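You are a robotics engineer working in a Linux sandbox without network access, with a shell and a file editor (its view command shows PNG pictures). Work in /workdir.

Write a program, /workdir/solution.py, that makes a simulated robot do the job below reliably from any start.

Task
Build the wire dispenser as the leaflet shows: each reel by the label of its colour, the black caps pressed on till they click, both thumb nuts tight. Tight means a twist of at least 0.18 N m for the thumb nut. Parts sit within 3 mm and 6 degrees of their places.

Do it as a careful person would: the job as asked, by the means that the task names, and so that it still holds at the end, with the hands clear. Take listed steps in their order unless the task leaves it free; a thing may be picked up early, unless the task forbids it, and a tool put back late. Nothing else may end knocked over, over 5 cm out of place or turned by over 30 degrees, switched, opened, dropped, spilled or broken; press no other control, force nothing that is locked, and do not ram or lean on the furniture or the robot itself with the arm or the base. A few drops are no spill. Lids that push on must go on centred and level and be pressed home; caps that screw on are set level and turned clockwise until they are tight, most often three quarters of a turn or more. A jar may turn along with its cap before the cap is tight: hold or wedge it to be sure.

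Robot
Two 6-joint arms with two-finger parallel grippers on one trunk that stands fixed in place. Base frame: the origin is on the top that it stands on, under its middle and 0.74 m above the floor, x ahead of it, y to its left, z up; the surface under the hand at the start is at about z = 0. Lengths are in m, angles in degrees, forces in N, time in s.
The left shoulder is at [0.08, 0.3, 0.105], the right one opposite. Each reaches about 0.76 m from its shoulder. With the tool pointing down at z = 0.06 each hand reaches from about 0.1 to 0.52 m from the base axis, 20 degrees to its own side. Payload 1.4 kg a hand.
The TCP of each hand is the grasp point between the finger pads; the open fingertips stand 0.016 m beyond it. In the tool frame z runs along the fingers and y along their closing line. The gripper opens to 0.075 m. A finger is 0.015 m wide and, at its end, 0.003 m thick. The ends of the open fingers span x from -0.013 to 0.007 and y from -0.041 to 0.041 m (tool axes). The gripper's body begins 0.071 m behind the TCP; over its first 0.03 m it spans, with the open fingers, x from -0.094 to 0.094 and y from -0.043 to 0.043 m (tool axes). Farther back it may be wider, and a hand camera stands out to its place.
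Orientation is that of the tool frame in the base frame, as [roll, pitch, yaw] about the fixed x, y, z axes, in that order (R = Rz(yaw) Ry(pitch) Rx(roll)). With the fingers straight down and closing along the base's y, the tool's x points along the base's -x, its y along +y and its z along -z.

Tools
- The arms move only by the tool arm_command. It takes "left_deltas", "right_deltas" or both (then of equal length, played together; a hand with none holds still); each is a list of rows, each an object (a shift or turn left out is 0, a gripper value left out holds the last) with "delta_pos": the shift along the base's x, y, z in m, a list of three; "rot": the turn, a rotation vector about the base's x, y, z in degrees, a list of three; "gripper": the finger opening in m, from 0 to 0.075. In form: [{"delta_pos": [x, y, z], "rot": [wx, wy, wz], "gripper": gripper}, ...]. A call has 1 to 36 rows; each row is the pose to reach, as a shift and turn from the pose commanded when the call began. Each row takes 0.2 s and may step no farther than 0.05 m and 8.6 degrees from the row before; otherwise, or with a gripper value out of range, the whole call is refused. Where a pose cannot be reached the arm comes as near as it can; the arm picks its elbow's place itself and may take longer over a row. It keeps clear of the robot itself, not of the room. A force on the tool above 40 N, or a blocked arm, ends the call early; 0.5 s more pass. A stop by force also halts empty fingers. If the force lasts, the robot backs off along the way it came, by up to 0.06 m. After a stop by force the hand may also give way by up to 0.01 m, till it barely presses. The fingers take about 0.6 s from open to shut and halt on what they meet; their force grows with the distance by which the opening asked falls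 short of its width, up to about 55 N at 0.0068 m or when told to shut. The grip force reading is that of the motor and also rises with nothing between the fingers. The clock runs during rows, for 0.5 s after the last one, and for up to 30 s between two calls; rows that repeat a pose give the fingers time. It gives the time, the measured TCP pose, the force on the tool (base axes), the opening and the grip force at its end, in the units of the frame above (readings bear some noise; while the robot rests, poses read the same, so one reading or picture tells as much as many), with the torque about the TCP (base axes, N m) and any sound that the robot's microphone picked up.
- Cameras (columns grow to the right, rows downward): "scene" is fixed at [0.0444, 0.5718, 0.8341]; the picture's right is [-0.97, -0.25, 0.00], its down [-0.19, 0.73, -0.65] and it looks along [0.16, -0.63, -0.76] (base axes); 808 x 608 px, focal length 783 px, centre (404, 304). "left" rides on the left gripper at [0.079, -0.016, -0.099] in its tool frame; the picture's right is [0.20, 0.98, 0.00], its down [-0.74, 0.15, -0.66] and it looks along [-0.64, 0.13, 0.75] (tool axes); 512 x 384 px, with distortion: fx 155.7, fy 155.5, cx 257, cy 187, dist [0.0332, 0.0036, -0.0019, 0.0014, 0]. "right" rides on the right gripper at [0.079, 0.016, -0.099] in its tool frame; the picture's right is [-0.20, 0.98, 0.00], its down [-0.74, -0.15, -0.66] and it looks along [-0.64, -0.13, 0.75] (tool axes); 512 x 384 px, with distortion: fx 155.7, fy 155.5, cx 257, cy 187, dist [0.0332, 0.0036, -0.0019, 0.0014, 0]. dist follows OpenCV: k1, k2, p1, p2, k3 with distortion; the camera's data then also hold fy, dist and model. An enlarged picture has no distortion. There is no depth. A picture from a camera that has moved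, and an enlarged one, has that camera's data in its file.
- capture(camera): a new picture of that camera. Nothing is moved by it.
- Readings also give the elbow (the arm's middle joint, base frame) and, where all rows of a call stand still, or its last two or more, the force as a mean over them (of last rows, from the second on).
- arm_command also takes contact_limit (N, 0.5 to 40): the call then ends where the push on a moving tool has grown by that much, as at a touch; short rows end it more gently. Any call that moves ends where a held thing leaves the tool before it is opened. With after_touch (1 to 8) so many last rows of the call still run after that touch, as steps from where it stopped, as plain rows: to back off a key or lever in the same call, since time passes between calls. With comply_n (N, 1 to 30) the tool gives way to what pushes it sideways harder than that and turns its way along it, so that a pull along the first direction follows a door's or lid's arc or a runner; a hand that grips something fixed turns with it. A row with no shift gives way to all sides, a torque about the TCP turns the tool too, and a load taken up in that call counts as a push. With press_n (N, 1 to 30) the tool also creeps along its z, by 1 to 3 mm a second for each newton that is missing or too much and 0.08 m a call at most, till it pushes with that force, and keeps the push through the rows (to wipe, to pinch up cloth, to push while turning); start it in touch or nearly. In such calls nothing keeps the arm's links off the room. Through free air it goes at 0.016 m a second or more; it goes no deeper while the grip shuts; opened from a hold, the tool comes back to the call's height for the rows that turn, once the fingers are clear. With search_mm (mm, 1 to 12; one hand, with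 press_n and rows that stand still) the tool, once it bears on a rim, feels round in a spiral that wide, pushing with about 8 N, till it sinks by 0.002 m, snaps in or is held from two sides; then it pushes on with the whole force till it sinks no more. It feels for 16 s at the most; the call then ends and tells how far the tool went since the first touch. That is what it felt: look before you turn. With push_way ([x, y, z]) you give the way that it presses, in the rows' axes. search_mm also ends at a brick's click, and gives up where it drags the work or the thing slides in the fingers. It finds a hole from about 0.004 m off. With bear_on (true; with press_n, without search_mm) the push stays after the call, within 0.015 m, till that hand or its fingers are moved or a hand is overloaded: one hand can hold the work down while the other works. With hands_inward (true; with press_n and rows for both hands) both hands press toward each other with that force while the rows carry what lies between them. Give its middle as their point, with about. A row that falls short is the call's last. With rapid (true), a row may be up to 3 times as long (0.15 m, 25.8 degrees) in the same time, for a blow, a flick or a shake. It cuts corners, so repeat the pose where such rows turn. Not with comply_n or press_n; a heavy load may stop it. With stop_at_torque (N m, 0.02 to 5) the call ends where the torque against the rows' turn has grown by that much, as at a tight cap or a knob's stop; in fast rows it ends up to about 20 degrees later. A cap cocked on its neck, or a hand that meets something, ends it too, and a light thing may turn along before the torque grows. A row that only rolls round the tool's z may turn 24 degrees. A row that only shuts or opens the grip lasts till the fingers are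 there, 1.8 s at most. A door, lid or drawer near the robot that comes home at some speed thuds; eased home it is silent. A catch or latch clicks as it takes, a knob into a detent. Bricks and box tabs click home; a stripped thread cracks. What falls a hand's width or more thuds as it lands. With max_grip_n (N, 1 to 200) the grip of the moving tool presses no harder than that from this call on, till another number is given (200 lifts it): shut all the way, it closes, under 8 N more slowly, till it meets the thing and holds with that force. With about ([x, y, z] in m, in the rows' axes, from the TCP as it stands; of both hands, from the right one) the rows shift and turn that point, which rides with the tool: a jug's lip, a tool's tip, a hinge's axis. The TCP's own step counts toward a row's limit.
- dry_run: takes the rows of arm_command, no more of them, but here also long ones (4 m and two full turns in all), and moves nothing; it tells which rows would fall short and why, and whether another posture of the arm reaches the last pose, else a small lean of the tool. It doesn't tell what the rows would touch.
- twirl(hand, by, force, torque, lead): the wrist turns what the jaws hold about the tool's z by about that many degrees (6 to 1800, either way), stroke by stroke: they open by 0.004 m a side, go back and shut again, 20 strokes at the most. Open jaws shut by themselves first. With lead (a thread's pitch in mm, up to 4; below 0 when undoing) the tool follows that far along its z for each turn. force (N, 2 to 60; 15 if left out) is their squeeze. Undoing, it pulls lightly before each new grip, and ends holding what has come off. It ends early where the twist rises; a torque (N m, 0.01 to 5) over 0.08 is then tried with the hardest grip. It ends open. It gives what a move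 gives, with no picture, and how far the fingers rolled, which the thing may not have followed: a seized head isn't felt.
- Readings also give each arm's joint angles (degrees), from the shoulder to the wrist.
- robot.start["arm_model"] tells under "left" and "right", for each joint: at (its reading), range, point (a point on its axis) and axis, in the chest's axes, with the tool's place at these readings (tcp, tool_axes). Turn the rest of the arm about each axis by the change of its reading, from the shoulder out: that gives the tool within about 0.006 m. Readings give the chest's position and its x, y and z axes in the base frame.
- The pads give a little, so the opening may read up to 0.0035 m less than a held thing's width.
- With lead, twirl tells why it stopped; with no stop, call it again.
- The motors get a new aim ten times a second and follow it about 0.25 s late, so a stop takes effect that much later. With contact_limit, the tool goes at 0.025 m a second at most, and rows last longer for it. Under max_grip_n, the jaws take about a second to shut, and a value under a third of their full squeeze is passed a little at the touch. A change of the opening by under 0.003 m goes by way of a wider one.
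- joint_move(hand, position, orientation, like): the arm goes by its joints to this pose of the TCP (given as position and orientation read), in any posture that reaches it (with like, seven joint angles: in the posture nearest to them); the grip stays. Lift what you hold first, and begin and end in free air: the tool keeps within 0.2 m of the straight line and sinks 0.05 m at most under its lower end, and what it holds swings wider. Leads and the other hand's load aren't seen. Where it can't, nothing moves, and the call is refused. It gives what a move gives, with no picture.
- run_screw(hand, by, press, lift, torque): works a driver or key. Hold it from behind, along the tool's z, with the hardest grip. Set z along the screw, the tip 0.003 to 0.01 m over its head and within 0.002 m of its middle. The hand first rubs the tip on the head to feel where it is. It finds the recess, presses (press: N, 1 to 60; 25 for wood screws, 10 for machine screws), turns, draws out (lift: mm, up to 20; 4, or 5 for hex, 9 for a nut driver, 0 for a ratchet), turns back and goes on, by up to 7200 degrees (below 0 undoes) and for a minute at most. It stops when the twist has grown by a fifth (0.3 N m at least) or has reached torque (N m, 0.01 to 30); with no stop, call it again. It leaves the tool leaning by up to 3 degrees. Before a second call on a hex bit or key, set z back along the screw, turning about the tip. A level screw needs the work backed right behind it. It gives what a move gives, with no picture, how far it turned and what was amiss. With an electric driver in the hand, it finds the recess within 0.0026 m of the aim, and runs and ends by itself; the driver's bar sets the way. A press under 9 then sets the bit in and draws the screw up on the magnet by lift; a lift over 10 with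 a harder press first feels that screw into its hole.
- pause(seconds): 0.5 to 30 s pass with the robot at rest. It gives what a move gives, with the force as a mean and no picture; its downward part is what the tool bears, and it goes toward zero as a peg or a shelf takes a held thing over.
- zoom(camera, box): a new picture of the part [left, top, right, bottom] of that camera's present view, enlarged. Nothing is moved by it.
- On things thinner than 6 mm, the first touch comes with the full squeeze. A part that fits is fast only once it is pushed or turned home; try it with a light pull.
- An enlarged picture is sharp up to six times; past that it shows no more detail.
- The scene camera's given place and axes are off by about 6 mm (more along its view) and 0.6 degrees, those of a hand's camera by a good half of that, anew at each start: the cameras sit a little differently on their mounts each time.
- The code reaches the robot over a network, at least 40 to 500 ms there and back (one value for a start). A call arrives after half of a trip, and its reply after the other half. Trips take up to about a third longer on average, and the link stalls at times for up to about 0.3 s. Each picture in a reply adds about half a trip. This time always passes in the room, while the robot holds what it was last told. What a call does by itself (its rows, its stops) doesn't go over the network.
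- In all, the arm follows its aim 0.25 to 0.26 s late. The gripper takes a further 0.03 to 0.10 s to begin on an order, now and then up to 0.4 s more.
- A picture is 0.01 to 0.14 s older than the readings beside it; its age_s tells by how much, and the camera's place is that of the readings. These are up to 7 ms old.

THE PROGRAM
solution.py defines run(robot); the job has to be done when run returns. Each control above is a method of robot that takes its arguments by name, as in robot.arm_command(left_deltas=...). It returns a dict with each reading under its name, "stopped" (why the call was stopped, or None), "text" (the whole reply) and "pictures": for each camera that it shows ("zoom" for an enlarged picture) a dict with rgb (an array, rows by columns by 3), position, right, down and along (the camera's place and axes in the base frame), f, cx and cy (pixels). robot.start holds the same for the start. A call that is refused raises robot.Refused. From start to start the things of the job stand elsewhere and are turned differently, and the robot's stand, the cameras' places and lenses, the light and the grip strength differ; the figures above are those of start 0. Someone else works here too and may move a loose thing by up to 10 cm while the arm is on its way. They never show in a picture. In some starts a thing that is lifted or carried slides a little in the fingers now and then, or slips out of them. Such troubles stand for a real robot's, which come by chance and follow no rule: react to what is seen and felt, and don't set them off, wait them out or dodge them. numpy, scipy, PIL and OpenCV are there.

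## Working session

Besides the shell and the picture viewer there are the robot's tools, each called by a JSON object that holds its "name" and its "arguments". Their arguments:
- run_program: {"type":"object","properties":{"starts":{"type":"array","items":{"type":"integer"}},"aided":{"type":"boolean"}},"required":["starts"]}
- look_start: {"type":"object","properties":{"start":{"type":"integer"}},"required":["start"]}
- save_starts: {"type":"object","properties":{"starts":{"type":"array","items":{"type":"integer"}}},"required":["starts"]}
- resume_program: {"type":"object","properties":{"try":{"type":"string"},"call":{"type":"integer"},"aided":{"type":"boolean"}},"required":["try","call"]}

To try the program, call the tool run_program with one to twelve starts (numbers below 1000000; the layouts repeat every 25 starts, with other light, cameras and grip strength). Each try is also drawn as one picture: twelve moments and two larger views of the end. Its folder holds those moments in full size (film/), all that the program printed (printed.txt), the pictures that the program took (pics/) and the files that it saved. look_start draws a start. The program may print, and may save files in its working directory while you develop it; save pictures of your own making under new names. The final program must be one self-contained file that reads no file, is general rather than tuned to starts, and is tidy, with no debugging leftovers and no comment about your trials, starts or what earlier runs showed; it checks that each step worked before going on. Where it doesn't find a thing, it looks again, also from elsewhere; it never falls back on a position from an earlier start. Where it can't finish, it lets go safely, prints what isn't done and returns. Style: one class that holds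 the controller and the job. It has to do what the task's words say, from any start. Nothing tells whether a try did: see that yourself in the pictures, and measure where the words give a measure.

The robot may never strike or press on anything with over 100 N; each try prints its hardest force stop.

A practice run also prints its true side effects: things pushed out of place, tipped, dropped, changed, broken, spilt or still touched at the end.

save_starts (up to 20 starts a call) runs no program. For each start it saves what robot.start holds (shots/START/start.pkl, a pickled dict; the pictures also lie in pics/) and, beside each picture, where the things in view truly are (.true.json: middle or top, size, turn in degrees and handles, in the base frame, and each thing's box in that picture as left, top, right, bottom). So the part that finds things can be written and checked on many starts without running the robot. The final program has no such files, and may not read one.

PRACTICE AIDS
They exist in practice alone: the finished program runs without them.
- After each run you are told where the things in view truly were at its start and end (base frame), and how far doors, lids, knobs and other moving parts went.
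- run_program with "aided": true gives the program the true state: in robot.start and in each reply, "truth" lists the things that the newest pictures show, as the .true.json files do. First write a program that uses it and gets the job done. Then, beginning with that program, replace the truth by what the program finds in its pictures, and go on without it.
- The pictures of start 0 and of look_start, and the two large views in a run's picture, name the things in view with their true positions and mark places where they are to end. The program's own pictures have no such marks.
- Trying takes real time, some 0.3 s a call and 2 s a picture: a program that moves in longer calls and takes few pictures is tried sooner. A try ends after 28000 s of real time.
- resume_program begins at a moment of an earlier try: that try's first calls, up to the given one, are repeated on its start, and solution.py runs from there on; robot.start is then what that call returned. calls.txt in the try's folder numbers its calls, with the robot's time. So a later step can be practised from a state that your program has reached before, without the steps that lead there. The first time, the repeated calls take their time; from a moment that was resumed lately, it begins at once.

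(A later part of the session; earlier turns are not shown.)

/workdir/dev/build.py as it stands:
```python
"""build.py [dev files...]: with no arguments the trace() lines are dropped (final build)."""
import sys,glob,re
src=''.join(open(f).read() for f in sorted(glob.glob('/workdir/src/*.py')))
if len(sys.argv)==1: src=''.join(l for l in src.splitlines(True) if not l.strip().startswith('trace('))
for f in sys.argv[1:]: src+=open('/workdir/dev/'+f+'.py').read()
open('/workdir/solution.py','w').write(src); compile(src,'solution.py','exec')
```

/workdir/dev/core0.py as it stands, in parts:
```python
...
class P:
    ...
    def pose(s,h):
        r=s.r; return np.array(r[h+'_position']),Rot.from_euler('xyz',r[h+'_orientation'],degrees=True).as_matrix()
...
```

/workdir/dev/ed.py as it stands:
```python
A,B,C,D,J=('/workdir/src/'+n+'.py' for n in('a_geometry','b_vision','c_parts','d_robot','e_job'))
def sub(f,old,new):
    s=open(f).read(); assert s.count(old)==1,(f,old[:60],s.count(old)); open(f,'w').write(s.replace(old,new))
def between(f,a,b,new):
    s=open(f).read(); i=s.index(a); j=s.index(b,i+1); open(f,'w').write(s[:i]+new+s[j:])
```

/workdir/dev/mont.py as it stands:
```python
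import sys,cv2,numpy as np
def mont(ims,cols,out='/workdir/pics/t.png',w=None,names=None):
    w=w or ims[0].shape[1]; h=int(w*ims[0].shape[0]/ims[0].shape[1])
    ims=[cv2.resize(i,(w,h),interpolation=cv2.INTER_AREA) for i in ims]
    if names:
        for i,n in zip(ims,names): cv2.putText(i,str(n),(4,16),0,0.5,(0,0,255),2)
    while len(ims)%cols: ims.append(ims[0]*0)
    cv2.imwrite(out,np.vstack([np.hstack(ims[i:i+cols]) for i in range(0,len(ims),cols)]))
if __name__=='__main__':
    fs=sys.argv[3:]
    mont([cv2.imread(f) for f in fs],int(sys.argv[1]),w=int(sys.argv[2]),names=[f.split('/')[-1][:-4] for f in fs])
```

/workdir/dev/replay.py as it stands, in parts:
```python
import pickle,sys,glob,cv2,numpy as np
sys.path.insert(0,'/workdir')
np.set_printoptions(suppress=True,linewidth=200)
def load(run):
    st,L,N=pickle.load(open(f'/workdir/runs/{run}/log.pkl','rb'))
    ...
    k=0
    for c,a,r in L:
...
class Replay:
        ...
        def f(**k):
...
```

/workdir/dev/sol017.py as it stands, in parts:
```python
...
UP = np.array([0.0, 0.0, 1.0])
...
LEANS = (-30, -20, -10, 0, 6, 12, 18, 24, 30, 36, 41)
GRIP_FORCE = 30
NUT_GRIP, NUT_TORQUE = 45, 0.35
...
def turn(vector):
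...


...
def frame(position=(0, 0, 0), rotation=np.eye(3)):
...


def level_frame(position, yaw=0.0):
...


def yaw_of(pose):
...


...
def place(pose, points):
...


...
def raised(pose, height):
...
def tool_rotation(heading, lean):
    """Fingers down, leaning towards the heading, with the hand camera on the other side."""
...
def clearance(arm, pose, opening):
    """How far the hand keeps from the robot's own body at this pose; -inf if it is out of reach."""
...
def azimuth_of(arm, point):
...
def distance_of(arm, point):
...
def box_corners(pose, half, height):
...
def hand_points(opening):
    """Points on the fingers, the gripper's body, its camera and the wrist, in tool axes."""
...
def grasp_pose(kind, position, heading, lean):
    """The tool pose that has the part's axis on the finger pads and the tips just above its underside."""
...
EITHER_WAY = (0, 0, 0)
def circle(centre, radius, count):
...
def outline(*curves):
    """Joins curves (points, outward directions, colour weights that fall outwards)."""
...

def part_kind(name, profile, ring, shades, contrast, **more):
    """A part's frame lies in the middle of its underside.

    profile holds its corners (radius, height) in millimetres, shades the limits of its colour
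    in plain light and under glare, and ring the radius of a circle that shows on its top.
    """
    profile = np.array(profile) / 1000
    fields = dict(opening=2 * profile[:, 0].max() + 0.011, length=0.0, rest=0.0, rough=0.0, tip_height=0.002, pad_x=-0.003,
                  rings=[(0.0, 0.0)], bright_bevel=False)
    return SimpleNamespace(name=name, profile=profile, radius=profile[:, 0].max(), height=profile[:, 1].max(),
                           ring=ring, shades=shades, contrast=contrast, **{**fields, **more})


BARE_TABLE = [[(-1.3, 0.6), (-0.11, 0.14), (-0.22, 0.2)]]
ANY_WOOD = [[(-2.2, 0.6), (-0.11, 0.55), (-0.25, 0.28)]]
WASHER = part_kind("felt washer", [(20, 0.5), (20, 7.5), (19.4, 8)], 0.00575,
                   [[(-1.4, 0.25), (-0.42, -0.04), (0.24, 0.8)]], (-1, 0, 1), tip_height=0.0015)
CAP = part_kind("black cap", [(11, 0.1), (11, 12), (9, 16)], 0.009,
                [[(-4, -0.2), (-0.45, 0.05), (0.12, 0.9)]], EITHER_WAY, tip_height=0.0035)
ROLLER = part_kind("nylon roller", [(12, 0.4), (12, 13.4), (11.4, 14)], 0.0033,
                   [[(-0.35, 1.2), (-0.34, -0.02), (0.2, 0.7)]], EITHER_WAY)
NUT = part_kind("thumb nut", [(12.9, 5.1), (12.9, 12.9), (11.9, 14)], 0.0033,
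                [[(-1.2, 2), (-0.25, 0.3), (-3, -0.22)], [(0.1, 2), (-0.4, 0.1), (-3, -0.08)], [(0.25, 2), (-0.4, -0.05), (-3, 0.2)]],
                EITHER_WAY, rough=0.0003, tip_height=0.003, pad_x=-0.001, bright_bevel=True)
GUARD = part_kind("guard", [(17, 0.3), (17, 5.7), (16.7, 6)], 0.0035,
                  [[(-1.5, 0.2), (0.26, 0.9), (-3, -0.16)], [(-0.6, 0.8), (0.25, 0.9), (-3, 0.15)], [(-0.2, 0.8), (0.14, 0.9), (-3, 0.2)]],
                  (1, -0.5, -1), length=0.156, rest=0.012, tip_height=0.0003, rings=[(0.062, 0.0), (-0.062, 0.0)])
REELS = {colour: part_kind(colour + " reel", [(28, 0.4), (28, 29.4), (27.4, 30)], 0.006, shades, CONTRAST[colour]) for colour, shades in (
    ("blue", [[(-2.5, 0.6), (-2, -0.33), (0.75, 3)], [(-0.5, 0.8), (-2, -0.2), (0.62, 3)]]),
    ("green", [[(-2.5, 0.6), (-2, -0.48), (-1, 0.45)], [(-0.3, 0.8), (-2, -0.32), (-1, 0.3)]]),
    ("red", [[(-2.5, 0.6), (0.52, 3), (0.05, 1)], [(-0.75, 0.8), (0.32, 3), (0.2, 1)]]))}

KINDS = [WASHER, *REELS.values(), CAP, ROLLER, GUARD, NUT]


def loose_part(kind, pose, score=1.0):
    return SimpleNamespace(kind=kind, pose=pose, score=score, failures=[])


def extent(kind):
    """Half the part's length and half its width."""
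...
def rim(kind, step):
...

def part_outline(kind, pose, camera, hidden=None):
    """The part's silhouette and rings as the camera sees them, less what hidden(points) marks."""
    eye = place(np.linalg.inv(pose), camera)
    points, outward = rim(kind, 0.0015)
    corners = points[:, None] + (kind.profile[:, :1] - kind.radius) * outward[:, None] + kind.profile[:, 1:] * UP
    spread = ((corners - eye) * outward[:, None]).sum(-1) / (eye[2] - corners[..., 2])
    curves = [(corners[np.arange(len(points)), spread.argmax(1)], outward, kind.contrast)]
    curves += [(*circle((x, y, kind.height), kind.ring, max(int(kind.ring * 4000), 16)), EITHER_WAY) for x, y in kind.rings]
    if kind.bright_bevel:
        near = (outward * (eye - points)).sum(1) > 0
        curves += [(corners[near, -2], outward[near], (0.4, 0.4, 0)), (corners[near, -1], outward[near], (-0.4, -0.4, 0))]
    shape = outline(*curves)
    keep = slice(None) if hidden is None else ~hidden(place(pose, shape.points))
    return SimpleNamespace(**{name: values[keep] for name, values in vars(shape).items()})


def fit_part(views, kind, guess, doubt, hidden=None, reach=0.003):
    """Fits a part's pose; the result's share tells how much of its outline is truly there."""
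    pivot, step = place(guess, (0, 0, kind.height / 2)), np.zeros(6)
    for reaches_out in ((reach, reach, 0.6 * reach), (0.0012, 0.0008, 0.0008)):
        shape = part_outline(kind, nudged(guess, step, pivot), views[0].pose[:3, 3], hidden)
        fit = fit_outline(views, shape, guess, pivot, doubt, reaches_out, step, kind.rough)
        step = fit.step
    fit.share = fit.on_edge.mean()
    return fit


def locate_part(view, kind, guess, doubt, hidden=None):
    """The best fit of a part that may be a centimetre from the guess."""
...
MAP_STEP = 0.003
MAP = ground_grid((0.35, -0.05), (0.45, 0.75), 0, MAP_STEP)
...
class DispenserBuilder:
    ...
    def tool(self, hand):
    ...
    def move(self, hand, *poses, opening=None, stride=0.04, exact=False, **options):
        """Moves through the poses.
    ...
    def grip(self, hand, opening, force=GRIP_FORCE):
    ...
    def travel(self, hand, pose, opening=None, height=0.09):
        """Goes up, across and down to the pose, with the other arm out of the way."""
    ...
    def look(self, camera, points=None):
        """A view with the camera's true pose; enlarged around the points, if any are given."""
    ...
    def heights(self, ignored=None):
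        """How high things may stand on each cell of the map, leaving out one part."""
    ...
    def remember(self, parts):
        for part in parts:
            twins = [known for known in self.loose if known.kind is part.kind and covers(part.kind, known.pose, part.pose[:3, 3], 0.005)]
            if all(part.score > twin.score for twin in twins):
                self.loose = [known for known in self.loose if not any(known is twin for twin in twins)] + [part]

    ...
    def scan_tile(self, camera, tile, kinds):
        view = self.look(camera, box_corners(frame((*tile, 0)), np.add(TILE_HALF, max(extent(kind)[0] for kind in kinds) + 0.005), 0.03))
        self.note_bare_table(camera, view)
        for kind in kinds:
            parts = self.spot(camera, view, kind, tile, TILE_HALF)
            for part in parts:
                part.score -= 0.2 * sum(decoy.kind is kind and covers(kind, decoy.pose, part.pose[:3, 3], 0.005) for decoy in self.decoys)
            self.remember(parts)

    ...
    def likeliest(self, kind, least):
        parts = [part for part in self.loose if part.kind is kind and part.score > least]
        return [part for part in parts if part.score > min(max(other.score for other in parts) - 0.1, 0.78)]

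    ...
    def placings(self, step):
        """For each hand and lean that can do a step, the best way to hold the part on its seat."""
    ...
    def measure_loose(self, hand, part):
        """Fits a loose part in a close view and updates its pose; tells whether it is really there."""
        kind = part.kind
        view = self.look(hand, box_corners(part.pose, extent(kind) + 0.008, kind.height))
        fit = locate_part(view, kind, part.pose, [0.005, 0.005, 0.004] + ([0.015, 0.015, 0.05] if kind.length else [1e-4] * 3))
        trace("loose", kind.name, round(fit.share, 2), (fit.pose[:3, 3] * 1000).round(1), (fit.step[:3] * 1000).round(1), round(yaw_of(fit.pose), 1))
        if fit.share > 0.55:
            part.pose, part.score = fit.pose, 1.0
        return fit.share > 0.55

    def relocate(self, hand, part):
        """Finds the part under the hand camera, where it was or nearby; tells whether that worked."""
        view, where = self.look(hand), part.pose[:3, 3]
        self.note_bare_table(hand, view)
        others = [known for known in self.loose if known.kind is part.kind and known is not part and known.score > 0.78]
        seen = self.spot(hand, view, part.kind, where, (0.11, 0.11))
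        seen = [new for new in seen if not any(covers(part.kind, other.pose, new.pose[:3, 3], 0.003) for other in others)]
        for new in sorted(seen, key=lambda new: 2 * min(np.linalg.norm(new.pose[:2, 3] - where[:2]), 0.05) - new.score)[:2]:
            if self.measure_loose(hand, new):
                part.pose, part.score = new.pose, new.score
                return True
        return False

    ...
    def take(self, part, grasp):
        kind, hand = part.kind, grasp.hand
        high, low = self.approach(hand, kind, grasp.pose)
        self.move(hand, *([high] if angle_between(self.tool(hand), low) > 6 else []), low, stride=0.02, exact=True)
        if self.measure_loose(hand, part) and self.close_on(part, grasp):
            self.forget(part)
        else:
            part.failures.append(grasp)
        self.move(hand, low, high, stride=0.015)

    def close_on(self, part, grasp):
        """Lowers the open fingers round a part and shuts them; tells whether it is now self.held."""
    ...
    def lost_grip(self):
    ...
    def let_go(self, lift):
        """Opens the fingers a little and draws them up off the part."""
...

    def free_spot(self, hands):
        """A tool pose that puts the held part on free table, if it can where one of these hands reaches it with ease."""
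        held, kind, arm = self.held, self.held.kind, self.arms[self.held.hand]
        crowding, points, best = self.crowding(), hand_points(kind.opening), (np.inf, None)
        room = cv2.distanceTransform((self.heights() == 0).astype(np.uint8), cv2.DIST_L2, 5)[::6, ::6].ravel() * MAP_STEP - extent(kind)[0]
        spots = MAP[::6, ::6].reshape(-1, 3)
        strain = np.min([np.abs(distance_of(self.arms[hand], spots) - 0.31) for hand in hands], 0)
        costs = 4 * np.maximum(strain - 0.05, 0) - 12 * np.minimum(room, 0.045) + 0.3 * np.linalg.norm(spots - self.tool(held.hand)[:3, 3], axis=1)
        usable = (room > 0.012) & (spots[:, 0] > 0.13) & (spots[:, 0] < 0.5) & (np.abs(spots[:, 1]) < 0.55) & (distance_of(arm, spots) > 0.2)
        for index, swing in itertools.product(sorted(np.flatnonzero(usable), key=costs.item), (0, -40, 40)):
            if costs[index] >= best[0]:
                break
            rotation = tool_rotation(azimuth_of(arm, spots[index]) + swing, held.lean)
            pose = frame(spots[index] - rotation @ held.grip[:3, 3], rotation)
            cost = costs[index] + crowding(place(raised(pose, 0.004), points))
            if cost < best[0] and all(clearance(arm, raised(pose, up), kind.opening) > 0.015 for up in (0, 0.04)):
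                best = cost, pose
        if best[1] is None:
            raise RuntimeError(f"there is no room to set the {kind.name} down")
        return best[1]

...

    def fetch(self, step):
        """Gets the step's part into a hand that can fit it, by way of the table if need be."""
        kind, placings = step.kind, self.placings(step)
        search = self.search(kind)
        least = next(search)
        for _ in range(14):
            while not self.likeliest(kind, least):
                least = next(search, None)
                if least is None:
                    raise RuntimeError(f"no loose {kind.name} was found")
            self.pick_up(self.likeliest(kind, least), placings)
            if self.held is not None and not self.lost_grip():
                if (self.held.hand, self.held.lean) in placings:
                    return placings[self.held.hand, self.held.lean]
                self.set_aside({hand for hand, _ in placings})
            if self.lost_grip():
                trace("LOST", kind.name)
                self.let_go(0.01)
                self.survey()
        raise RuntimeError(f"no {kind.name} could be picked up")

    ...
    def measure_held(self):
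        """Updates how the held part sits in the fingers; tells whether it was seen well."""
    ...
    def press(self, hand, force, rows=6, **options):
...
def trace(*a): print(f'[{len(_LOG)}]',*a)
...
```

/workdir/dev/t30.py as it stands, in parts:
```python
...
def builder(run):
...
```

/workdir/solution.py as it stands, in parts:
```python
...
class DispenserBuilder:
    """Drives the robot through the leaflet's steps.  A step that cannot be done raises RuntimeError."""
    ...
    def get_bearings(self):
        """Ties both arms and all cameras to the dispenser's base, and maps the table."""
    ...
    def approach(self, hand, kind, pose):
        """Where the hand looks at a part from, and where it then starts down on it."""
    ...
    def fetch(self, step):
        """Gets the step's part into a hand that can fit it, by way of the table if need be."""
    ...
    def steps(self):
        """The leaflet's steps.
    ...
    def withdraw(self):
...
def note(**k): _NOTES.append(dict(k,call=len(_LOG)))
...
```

View /workdir/pics/t.png

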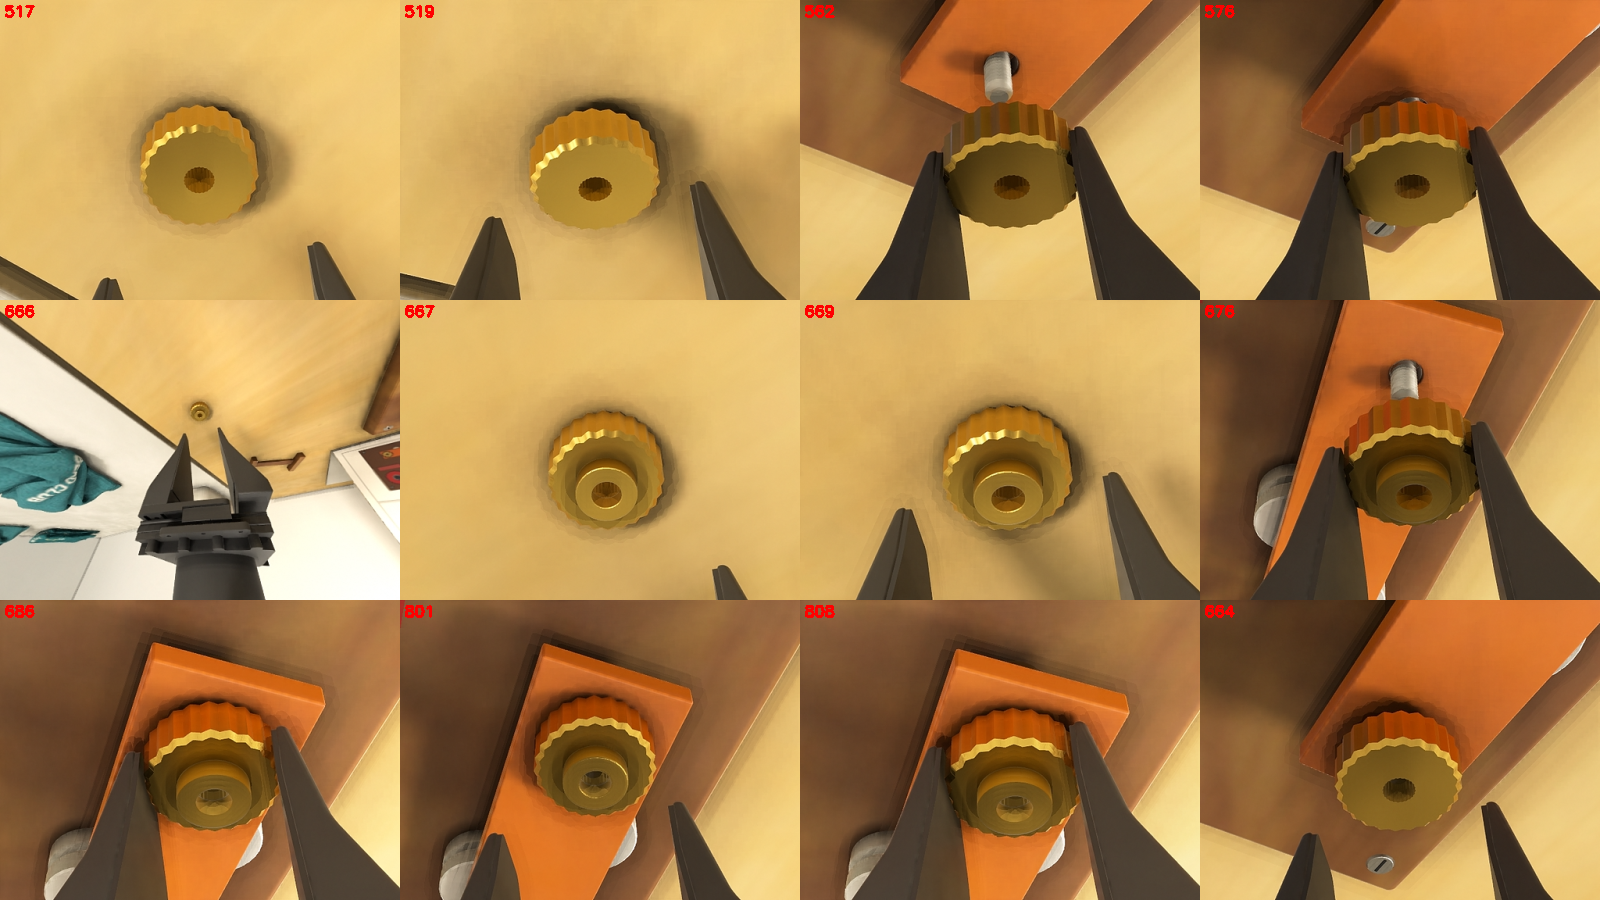

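```bash
cd /workdir
cat > /tmp/e4.py <<'E'
from ed import *
between(C,'def part_kind','BARE_TABLE =','''def part_kind(name, profile, rings, shades, contrast, **more):
    """A part's frame lies in the middle of its underside.

    profile holds its corners (radius, height) and rings the circles (x, radius) that show on its
    top, all in millimetres; shades holds the limits of its colour in plain light and under glare.
    """
    profile = np.array(profile) / 1000
    radius, height = profile.max(0)
    fields = dict(name=name, profile=profile, rings=np.array(rings) / 1000, shades=shades, contrast=contrast,
                  radius=radius, height=height, middle=profile[profile[:, 0] > 0.8 * radius, 1][[0, -1]].mean(),
                  opening=2 * radius + 0.011, length=0.0, rest=0.0, rough=0.0, tip_height=0.002, pad_x=-0.003,
                  bright_bevel=False, lying=False)
    return SimpleNamespace(**{**fields, **more})


def upside_down(kind, profile, rings):
    return part_kind(kind.name, profile, rings, kind.shades, kind.contrast, rough=kind.rough, tip_height=0.0015)


def on_its_side(kind):
    """The part as a plain wheel whose axle runs along x."""
    return SimpleNamespace(**{**vars(kind), "lying": True, "length": np.ptp(kind.profile[:, 1]), "height": 2 * kind.radius,
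                              "middle": kind.radius, "tip_height": kind.radius - 0.0065, "pad_x": -0.003, "rough": 0.0004})


''')
sub(C,'''(19.4, 8)], 0.00575,''','''(19.4, 8)], [(0, 5.75)],''')
sub(C,'''(9, 16)], 0.009,''','''(9, 16)], [(0, 9)],''')
sub(C,'''(11.4, 14)], 0.0033,''','''(11.4, 14)], [(0, 3.3)],''')
sub(C,'''(11.9, 14)], 0.0033,''','''(11.9, 14)], [(0, 3.3)],''')
sub(C,'''(16.7, 6)], 0.0035,''','''(16.7, 6)], [(62, 3.5), (-62, 3.5)],''')
sub(C,''', rings=[(0.062, 0.0), (-0.062, 0.0)])''',''')''')
sub(C,'''(27.4, 30)], 0.006,''','''(27.4, 30)], [(0, 6)],''')
sub(C,'''
KINDS = [WASHER, *REELS.values(), CAP, ROLLER, GUARD, NUT]
''','''KINDS = [WASHER, *REELS.values(), CAP, ROLLER, GUARD, NUT]
UPRIGHT = {kind.name: kind for kind in KINDS}
LYING = {kind.name: on_its_side(kind) for kind in (*REELS.values(), CAP, ROLLER, NUT)}
INVERTED = {CAP.name: upside_down(CAP, [(9, 0), (11, 4), (11, 16)], [(0, 3.3)]),
            NUT.name: upside_down(NUT, [(12.9, 1.1), (12.9, 7.9), (11.9, 9), (7, 14)], [(0, 7), (0, 3.3)])}
''')
between(C,'def part_outline','def fit_part','''def flat_curves(kind, eye):
    """The silhouette and the rings of a part that lies flat, as seen from the eye."""
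    points, outward = rim(kind, 0.0015)
    corners = points[:, None] + (kind.profile[:, :1] - kind.radius) * outward[:, None] + kind.profile[:, 1:] * UP
    spread = ((corners - eye) * outward[:, None]).sum(-1) / (eye[2] - corners[..., 2])
    curves = [(corners[np.arange(len(points)), spread.argmax(1)], outward, kind.contrast)]
    curves += [(*circle((x, 0, kind.height), radius, max(int(radius * 4000), 16)), EITHER_WAY) for x, radius in kind.rings]
    if kind.bright_bevel:
        near = (outward * (eye - points)).sum(1) > 0
        curves += [(corners[near, -2], outward[near], (0.4, 0.4, 0)), (corners[near, -1], outward[near], (-0.4, -0.4, 0))]
    return curves


def wheel_curves(kind, eye):
    """The silhouette of a part that lies on its side, as seen from the eye."""
    corners = np.vstack([circle((0, 0, side * kind.length / 2), kind.radius, 60)[0] for side in (-1, 1)])[:, ::-1] + UP * kind.radius
    shadow = (corners - eye)[:, :2] / (eye[2] - corners[:, 2:])
    order = cv2.convexHull(shadow.astype(np.float32), returnPoints=False).ravel()
    loop = np.c_[corners, shadow][np.r_[order, order[0]]]
    way = np.r_[0, np.linalg.norm(np.diff(loop[:, 3:], axis=0), axis=1).cumsum()]
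    samples = np.array([np.interp(np.arange(60) / 60 * way[-1], way, column) for column in loop.T]).T
    outward = np.cross(np.c_[np.roll(samples[:, 3:], -1, 0) - np.roll(samples[:, 3:], 1, 0), np.zeros(60)], UP)
    return [(samples[:, :3], outward / np.linalg.norm(outward, axis=1, keepdims=True), kind.contrast)]


def part_outline(kind, pose, camera, hidden=None):
    """The part's outline as the camera sees it, less what hidden(points) marks."""
    shape = outline(*(wheel_curves if kind.lying else flat_curves)(kind, place(np.linalg.inv(pose), camera)))
    keep = slice(None) if hidden is None else ~hidden(place(pose, shape.points))
    return SimpleNamespace(**{name: values[keep] for name, values in vars(shape).items()})


''')
s=open(C).read()+'''

def locate_loose(view, kind, guess):
    turns = [0.015, 0.015, 0.05] if kind is GUARD else [1e-4, 1e-4, 0.5 if kind.lying else 1e-4]
    doubt = [0.005, 0.005, 0.004] + turns
    if kind.lying:
        fits = [fit_part([view], kind, level_frame(guess[:3, 3], yaw), doubt, reach=0.007) for yaw in range(0, 180, 15)]
        guess = max(fits, key=lambda fit: fit.share).pose
    fit = locate_part(view, kind, guess, doubt)
    fit.kind = kind
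    return fit


def recognise(view, name, guess):
    """The fit of a loose part near the guess; its kind tells which way up it lies."""
    return max((locate_loose(view, kinds[name], guess) for kinds in (UPRIGHT, INVERTED, LYING) if name in kinds), key=lambda fit: fit.share)
'''
open(C,'w').write(s)

sub(A,'''GRIP_FORCE =''','''ROLL = 44                                   # the hand leans this far back and forth to roll a part over
GRIP_FORCE =''')

sub(J,'known.kind is part.kind and covers','known.kind.name == part.kind.name and covers')
sub(J,'decoy.kind is kind and','decoy.kind.name == kind.name and')
sub(J,'if part.kind is kind and part.score > least]','if part.kind.name == kind.name and part.score > least]')
sub(J,'if known.kind is part.kind and known is not part','if known.kind.name == part.kind.name and known is not part')
sub(J,'self.spot(hand, view, part.kind, where','self.spot(hand, view, UPRIGHT[part.kind.name], where')
sub(J,'part.pose, part.score = new.pose, new.score','part.kind, part.pose, part.score = new.kind, new.pose, new.score')
between(J,'''        """Fits a loose part in a close view''','''    def relocate''','''        """Fits a loose part in a close view and notes how it lies; tells whether it is really there."""
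        view = self.look(hand, box_corners(part.pose, extent(part.kind) + 0.008, part.kind.height))
        fit = recognise(view, part.kind.name, part.pose)
        trace("loose", fit.kind.name, round(fit.share, 2), (fit.pose[:3, 3] * 1000).round(1), ((fit.pose - part.pose)[:3, 3] * 1000).round(1), "lying" if fit.kind.lying else "up" if fit.kind is UPRIGHT[fit.kind.name] else "inverted", round(yaw_of(fit.pose), 1))
        if fit.share > 0.55:
            part.kind, part.pose, part.score = fit.kind, fit.pose, 1.0
        return fit.share > 0.55

''')
sub(J,'''        if self.measure_loose(hand, part) and self.close_on(part, grasp):''','''        if self.measure_loose(hand, part) and part.kind is kind and self.close_on(part, grasp):''')
between(J,'''    def free_spot''','''    def fetch''','''    def free_spot(self, hands, swings, leans):
        """A spot of free table and a heading for the held part, with room for these leans of the hand.

        If it can be, the spot is one that one of the given hands reaches with ease.
        """
        kind, arm = self.held.kind, self.arms[self.held.hand]
        crowding, points, best = self.crowding(), hand_points(kind.opening), (np.inf, None, None)
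        room = cv2.distanceTransform((self.heights() == 0).astype(np.uint8), cv2.DIST_L2, 5)[::6, ::6].ravel() * MAP_STEP - extent(kind)[0]
        spots = MAP[::6, ::6].reshape(-1, 3)
        strain = np.min([np.abs(distance_of(self.arms[hand], spots) - 0.31) for hand in hands], 0)
        costs = 4 * np.maximum(strain - 0.05, 0) - 12 * np.minimum(room, 0.045) + 0.3 * np.linalg.norm(spots - self.tool(self.held.hand)[:3, 3], axis=1)
        usable = (room > 0.012) & (spots[:, 0] > 0.13) & (spots[:, 0] < 0.5) & (np.abs(spots[:, 1]) < 0.55) & (distance_of(arm, spots) > 0.2)
        for index, swing in itertools.product(sorted(np.flatnonzero(usable), key=costs.item), swings):
            if costs[index] >= best[0]:
                break
            heading = azimuth_of(arm, spots[index]) + swing
            poses = [grasp_pose(kind, spots[index], heading, lean) for lean in leans]
            cost = costs[index] + sum(crowding(place(raised(pose, 0.002), points)) for pose in poses)
            if cost < best[0] and all(clearance(arm, raised(pose, up), kind.opening) > 0.015 for pose in poses for up in (0, 0.04)):
                best = cost, spots[index], heading
        if best[1] is None:
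            raise RuntimeError(f"there is no room to set the {kind.name} down")
        trace("aside", np.round(best[0], 2), best[1].round(3), round(best[2]))
        return best[1:]

    def carrying(self, spot, heading, height):
        """The tool pose that has the held part this high over a spot."""
        rotation = tool_rotation(heading, self.held.lean)
        return frame(spot + UP * height - rotation @ self.held.grip[:3, 3], rotation)

    def set_aside(self, hands, swings=(0, -40, 40), leans=()):
        """Carries the held part to free table; returns it as it then lies, or None if it fell."""
        spot, heading = self.free_spot(hands, swings, (self.held.lean, *leans))
        self.travel(self.held.hand, self.carrying(spot, heading, 0.02))
        if not self.lost_grip():
            self.measure_held()
        return self.set_down(spot, heading)

    def set_down(self, spot, heading):
        held = self.held
        if not self.lost_grip():
            self.move(held.hand, self.carrying(spot, heading, 0.005), stride=0.008)
        if self.lost_grip():
            return None
        self.press(held.hand, 3, 7)
        part = loose_part(held.kind, level_frame(place(self.tool(held.hand), held.grip[:3, 3]) * [1, 1, 0], heading))
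        self.remember([part])
        self.let_go(held.kind.height + 0.015)
        return part

    def roll(self, hand, part, heading):
        """Gives a part on free table a quarter turn, far side up; returns it as it then lies, or None."""
        spot = part.pose[:3, 3] * [1, 1, 0]
        self.take(part, SimpleNamespace(hand=hand, lean=-ROLL, heading=heading, pose=grasp_pose(part.kind, spot, heading, -ROLL)))
        held = self.held
        if held is None or self.lost_grip():
            return None
        self.measure_held()
        rolled = (UPRIGHT if held.kind.lying else LYING)[held.kind.name]
        held.grip = held.grip @ frame(UP * held.kind.middle, turn([0, np.pi / 2, 0])) @ frame(-UP * rolled.middle)
        held.kind, held.lean = rolled, ROLL
        self.move(hand, self.carrying(spot, heading, 0.02), stride=0.015, exact=True)
        return self.set_down(spot, heading)

    def set_upright(self):
        """Takes the held part, which has fallen over, to free table and rolls it the right way up there."""
        hand = self.held.hand
        part = self.set_aside({hand}, (-90, 90), (-ROLL, ROLL))
        while part is not None and part.kind is not UPRIGHT[part.kind.name]:
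            part = self.roll(hand, part, yaw_of(part.pose))

''')
sub(J,'''            if self.held is not None and not self.lost_grip():
                if (self.held.hand, self.held.lean) in placings:
                    return placings[self.held.hand, self.held.lean]
                self.set_aside({hand for hand, _ in placings})
''','''            if self.held is not None and not self.lost_grip():
                if self.held.kind is not kind:
                    self.set_upright()
                elif (self.held.hand, self.held.lean) in placings:
                    return placings[self.held.hand, self.held.lean]
                else:
                    self.set_aside({hand for hand, _ in placings})
''')
E
PYTHONPATH=dev python3 /tmp/e4.py && python3 dev/build.py hook && cd dev && cat > t59.py <<'E'
from t30 import *
np.set_printoptions(suppress=True,linewidth=200)
b=builder('017_start36'); arm=b.arms['right']
for k in (*S.KINDS,*S.INVERTED.values(),*S.LYING.values()): print(k.name,k.middle,k.height,k.length)
for sw in (-90,-75,75,90):
  for r in (.2,.24,.28,.32,.36,.4):
    print(sw,r,[round(S.clearance(arm,S.raised(S.grasp_pose(S.NUT,np.array([.06+r,-.3,0]),sw,l),up),.037),3) for l in (-44,0,44) for up in (0,.04)])
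import time
for n,xy in ((517,(215.8,-415.5)),(519,(215.8,-415.5)),(667,(284.8,-395.3)),(669,(284.8,-395.3))):
    v=view(b,n); g=S.level_frame(np.r_[xy,0]/1000); t=time.time()
    print(n,[(round(f.share,2),(f.pose[:3,3]*1000).round(1)) for f in (S.locate_loose(v,K[S.NUT.name],g) for K in (S.UPRIGHT,S.INVERTED,S.LYING))],round(time.time()-t,1))
E
python3 t59.py
```

```text
felt washer 0.00425 0.008 0.0
blue reel 0.0152 0.03 0.0
green reel 0.0152 0.03 0.0
red reel 0.0152 0.03 0.0
black cap 0.00805 0.016 0.0
nylon roller 0.0072 0.014 0.0
guard 0.00315 0.006 0.156
thumb nut 0.00955 0.014 0.0
black cap 0.008 0.016 0.0
thumb nut 0.00505 0.014 0.0
blue reel 0.028 0.056 0.029599999999999998
green reel 0.028 0.056 0.029599999999999998
red reel 0.028 0.056 0.029599999999999998
black cap 0.011 0.022 0.0159
nylon roller 0.012 0.024 0.013600000000000001
thumb nut 0.0129 0.0258 0.008900000000000002
-90 0.2 [np.float64(0.09), np.float64(0.089), np.float64(0.075), np.float64(0.076), -inf, -inf]
-90 0.24 [np.float64(0.13), np.float64(0.121), np.float64(0.113), np.float64(0.113), -inf, -inf]
-90 0.28 [np.float64(0.16), np.float64(0.15), np.float64(0.151), np.float64(0.148), -inf, -inf]
-90 0.32 [np.float64(0.174), np.float64(0.17), np.float64(0.184), np.float64(0.177), np.float64(0.167), np.float64(0.158)]
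-90 0.36 [np.float64(0.18), np.float64(0.174), np.float64(0.209), np.float64(0.199), np.float64(0.186), np.float64(0.174)]
-90 0.4 [np.float64(0.181), np.float64(0.177), np.float64(0.223), np.float64(0.208), np.float64(0.193), np.float64(0.177)]
-75 0.2 [np.float64(0.105), np.float64(0.097), np.float64(0.087), np.float64(0.086), np.float64(0.066), np.float64(0.07)]
-75 0.24 [np.float64(0.126), np.float64(0.122), np.float64(0.127), np.float64(0.125), np.float64(0.105), np.float64(0.106)]
-75 0.28 [np.float64(0.14), np.float64(0.134), np.float64(0.165), np.float64(0.161), np.float64(0.142), np.float64(0.14)]
-75 0.32 [np.float64(0.144), -inf, np.float64(0.196), np.float64(0.188), np.float64(0.175), np.float64(0.17)]
-75 0.36 [-inf, -inf, np.float64(0.218), np.float64(0.206), np.float64(0.202), np.float64(0.194)]
-75 0.4 [-inf, -inf, np.float64(0.228), np.float64(0.211), np.float64(0.22), np.float64(0.209)]
75 0.2 [np.float64(0.076), np.float64(0.073), np.float64(0.089), np.float64(0.088), np.float64(0.064), np.float64(0.068)]
75 0.24 [np.float64(0.097), np.float64(0.092), np.float64(0.127), np.float64(0.127), np.float64(0.104), np.float64(0.105)]
75 0.28 [np.float64(0.111), np.float64(0.105), np.float64(0.164), np.float64(0.16), np.float64(0.141), np.float64(0.139)]
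75 0.32 [np.float64(0.117), -inf, np.float64(0.189), np.float64(0.184), np.float64(0.175), np.float64(0.17)]
75 0.36 [-inf, -inf, np.float64(0.206), np.float64(0.196), np.float64(0.202), np.float64(0.194)]
75 0.4 [-inf, -inf, np.float64(0.212), np.float64(0.198), np.float64(0.221), np.float64(0.209)]
90 0.2 [np.float64(0.083), np.float64(0.083), np.float64(0.074), np.float64(0.075), -inf, -inf]
90 0.24 [np.float64(0.109), np.float64(0.107), np.float64(0.112), np.float64(0.113), -inf, -inf]
90 0.28 [np.float64(0.13), np.float64(0.127), np.float64(0.151), np.float64(0.148), -inf, -inf]
90 0.32 [np.float64(0.145), np.float64(0.14), np.float64(0.184), np.float64(0.177), -inf, -inf]
90 0.36 [np.float64(0.152), np.float64(0.145), np.float64(0.209), np.float64(0.198), np.float64(0.186), np.float64(0.174)]
90 0.4 [np.float64(0.151), np.float64(0.146), np.float64(0.223), np.float64(0.208), np.float64(0.194), np.float64(0.177)]
517 [(np.float64(0.88), array([ 215.8, -415.5,    0.8])), (np.float64(0.62), array([ 214.9, -414.7,    7.2])), (np.float64(0.93), array([ 217.1, -415.3,   -1.5]))] 0.6
519 [(np.float64(0.86), array([ 215.1, -414.4,    1.1])), (np.float64(0.72), array([ 214.6, -413.6,    6.4])), (np.float64(1.0), array([ 215.5, -414.9,   -4.7]))] 0.7
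667 [(np.float64(0.82), array([ 284.7, -395.3,   -2.8])), (np.float64(0.99), array([ 284.7, -395.2,    1.3])), (np.float64(0.9), array([ 283.3, -393.3,   -1.7]))] 0.6
669 [(np.float64(0.87), array([ 284.8, -394.7,   -3.1])), (np.float64(0.99), array([ 284.6, -394.6,    1.2])), (np.float64(0.87), array([ 284.4, -391.7,   -2.6]))] 0.5
```

```bash
cd /workdir && cat > /tmp/e5.py <<'E'
from ed import *
between(C,'def wheel_curves','def part_outline','''def wheel_curves(kind, eye):
    """The silhouette and the nearer face of a part that lies on its side, as seen from the eye."""
    faces = [circle((0, 0, side * np.sign(eye[0] or 1) * kind.length / 2), kind.radius, 60)[0][:, ::-1] + UP * kind.radius for side in (1, -1)]
    curves = []
    for corners, contrast in ((np.vstack(faces), kind.contrast), (faces[0], EITHER_WAY)):
        shadow = (corners - eye)[:, :2] / (eye[2] - corners[:, 2:])
        order = cv2.convexHull(shadow.astype(np.float32), returnPoints=False).ravel()
        loop = np.c_[corners, shadow, np.zeros(len(shadow))][np.r_[order, order[0]]]
        way = np.r_[0, np.linalg.norm(np.diff(loop[:, 3:], axis=0), axis=1).cumsum()]
        loop = np.array([np.interp(np.linspace(0, way[-1], 60, endpoint=False), way, column) for column in loop.T]).T
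        outward = np.cross(np.roll(loop[:, 3:], -1, 0) - np.roll(loop[:, 3:], 1, 0), UP)
        curves.append((loop[:, :3], outward / np.linalg.norm(outward, axis=1, keepdims=True), contrast))
    return curves


''')
sub(J,'(-90, 90), (-ROLL, ROLL)','(-75, 75, -90, 90), (-ROLL, ROLL)')
E
PYTHONPATH=dev python3 /tmp/e5.py && cat > dev/probe7.py <<'E'

_force=[None]
_recognise=recognise
def recognise(view,name,guess):
    fits={k:locate_loose(view,K[name],guess) for k,K in (('up',UPRIGHT),('inv',INVERTED),('lying',LYING)) if name in K}
    trace('   shares',_force[0],{k:(round(f.share,2),round(f.pose[2,3]*1000,1)) for k,f in fits.items()})
    note(what='posture',name=name,truth=_force[0],guess=guess)
    return fits[_force[0] if _force[0] in fits else 'up']
def _probe(robot):
    b=DispenserBuilder(robot); b.get_bearings()
    for kind in (NUT,CAP,ROLLER):
        step=next(s for s in b.steps() if s.kind is kind); _force[0]='up'
        trace('=====',kind.name)
        b.fetch(step); hand=b.held.hand
        part=b.set_aside({hand},(-75,75,-90,90),(-ROLL,ROLL))
        for truth in ('lying','inv','lying','up')[:2 if kind is ROLLER else 4]:
            if part is None: break
            heading=yaw_of(part.pose)
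            part=b.roll(hand,part,heading); _force[0]=truth
            if part is None: break
            if truth=='inv' and kind.name in INVERTED: part.kind=INVERTED[kind.name]
            trace('rolled to',truth,part.pose[:3,3].round(4),heading)
            az=azimuth_of(b.arms[hand],part.pose[:3,3])
            for sw,lean in ((0,6),(-50,18),(40,-10)):
                high,low=b.approach(hand,part.kind,grasp_pose(part.kind,part.pose[:3,3],az+sw,lean))
                b.move(hand,raised(b.tool(hand),.02),high)
                if sw==0: note(what='wide',name=kind.name,truth=truth,guess=part.pose); b.look(hand)
                b.measure_loose(hand,loose_part(part.kind,part.pose))
            note(what='scene',name=kind.name,truth=truth,guess=part.pose); b.look('scene',box_corners(part.pose,(.12,.12),.03))
    b.withdraw()
_run=_probe
E
python3 dev/build.py hook probe7 && cd dev && python3 t59.py | tail -4; cd ..; python3 - <<'E'
import re
s=open('solution.py').read(); print(len(s.splitlines()))
E
```

```text
517 [(np.float64(0.88), array([ 215.8, -415.5,    0.8])), (np.float64(0.62), array([ 214.9, -414.7,    7.2])), (np.float64(0.75), array([ 217.6, -416.1,   -3.2]))] 1.1
519 [(np.float64(0.86), array([ 215.1, -414.4,    1.1])), (np.float64(0.72), array([ 214.6, -413.6,    6.4])), (np.float64(0.88), array([ 215.6, -415.3,   -5. ]))] 0.9
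667 [(np.float64(0.82), array([ 284.7, -395.3,   -2.8])), (np.float64(0.99), array([ 284.7, -395.2,    1.3])), (np.float64(0.87), array([ 285.1, -395.1,   -2.1]))] 0.9
669 [(np.float64(0.87), array([ 284.8, -394.7,   -3.1])), (np.float64(0.99), array([ 284.6, -394.6,    1.2])), (np.float64(0.79), array([ 279.6, -394.8,   -3.3]))] 1.1
1513
```

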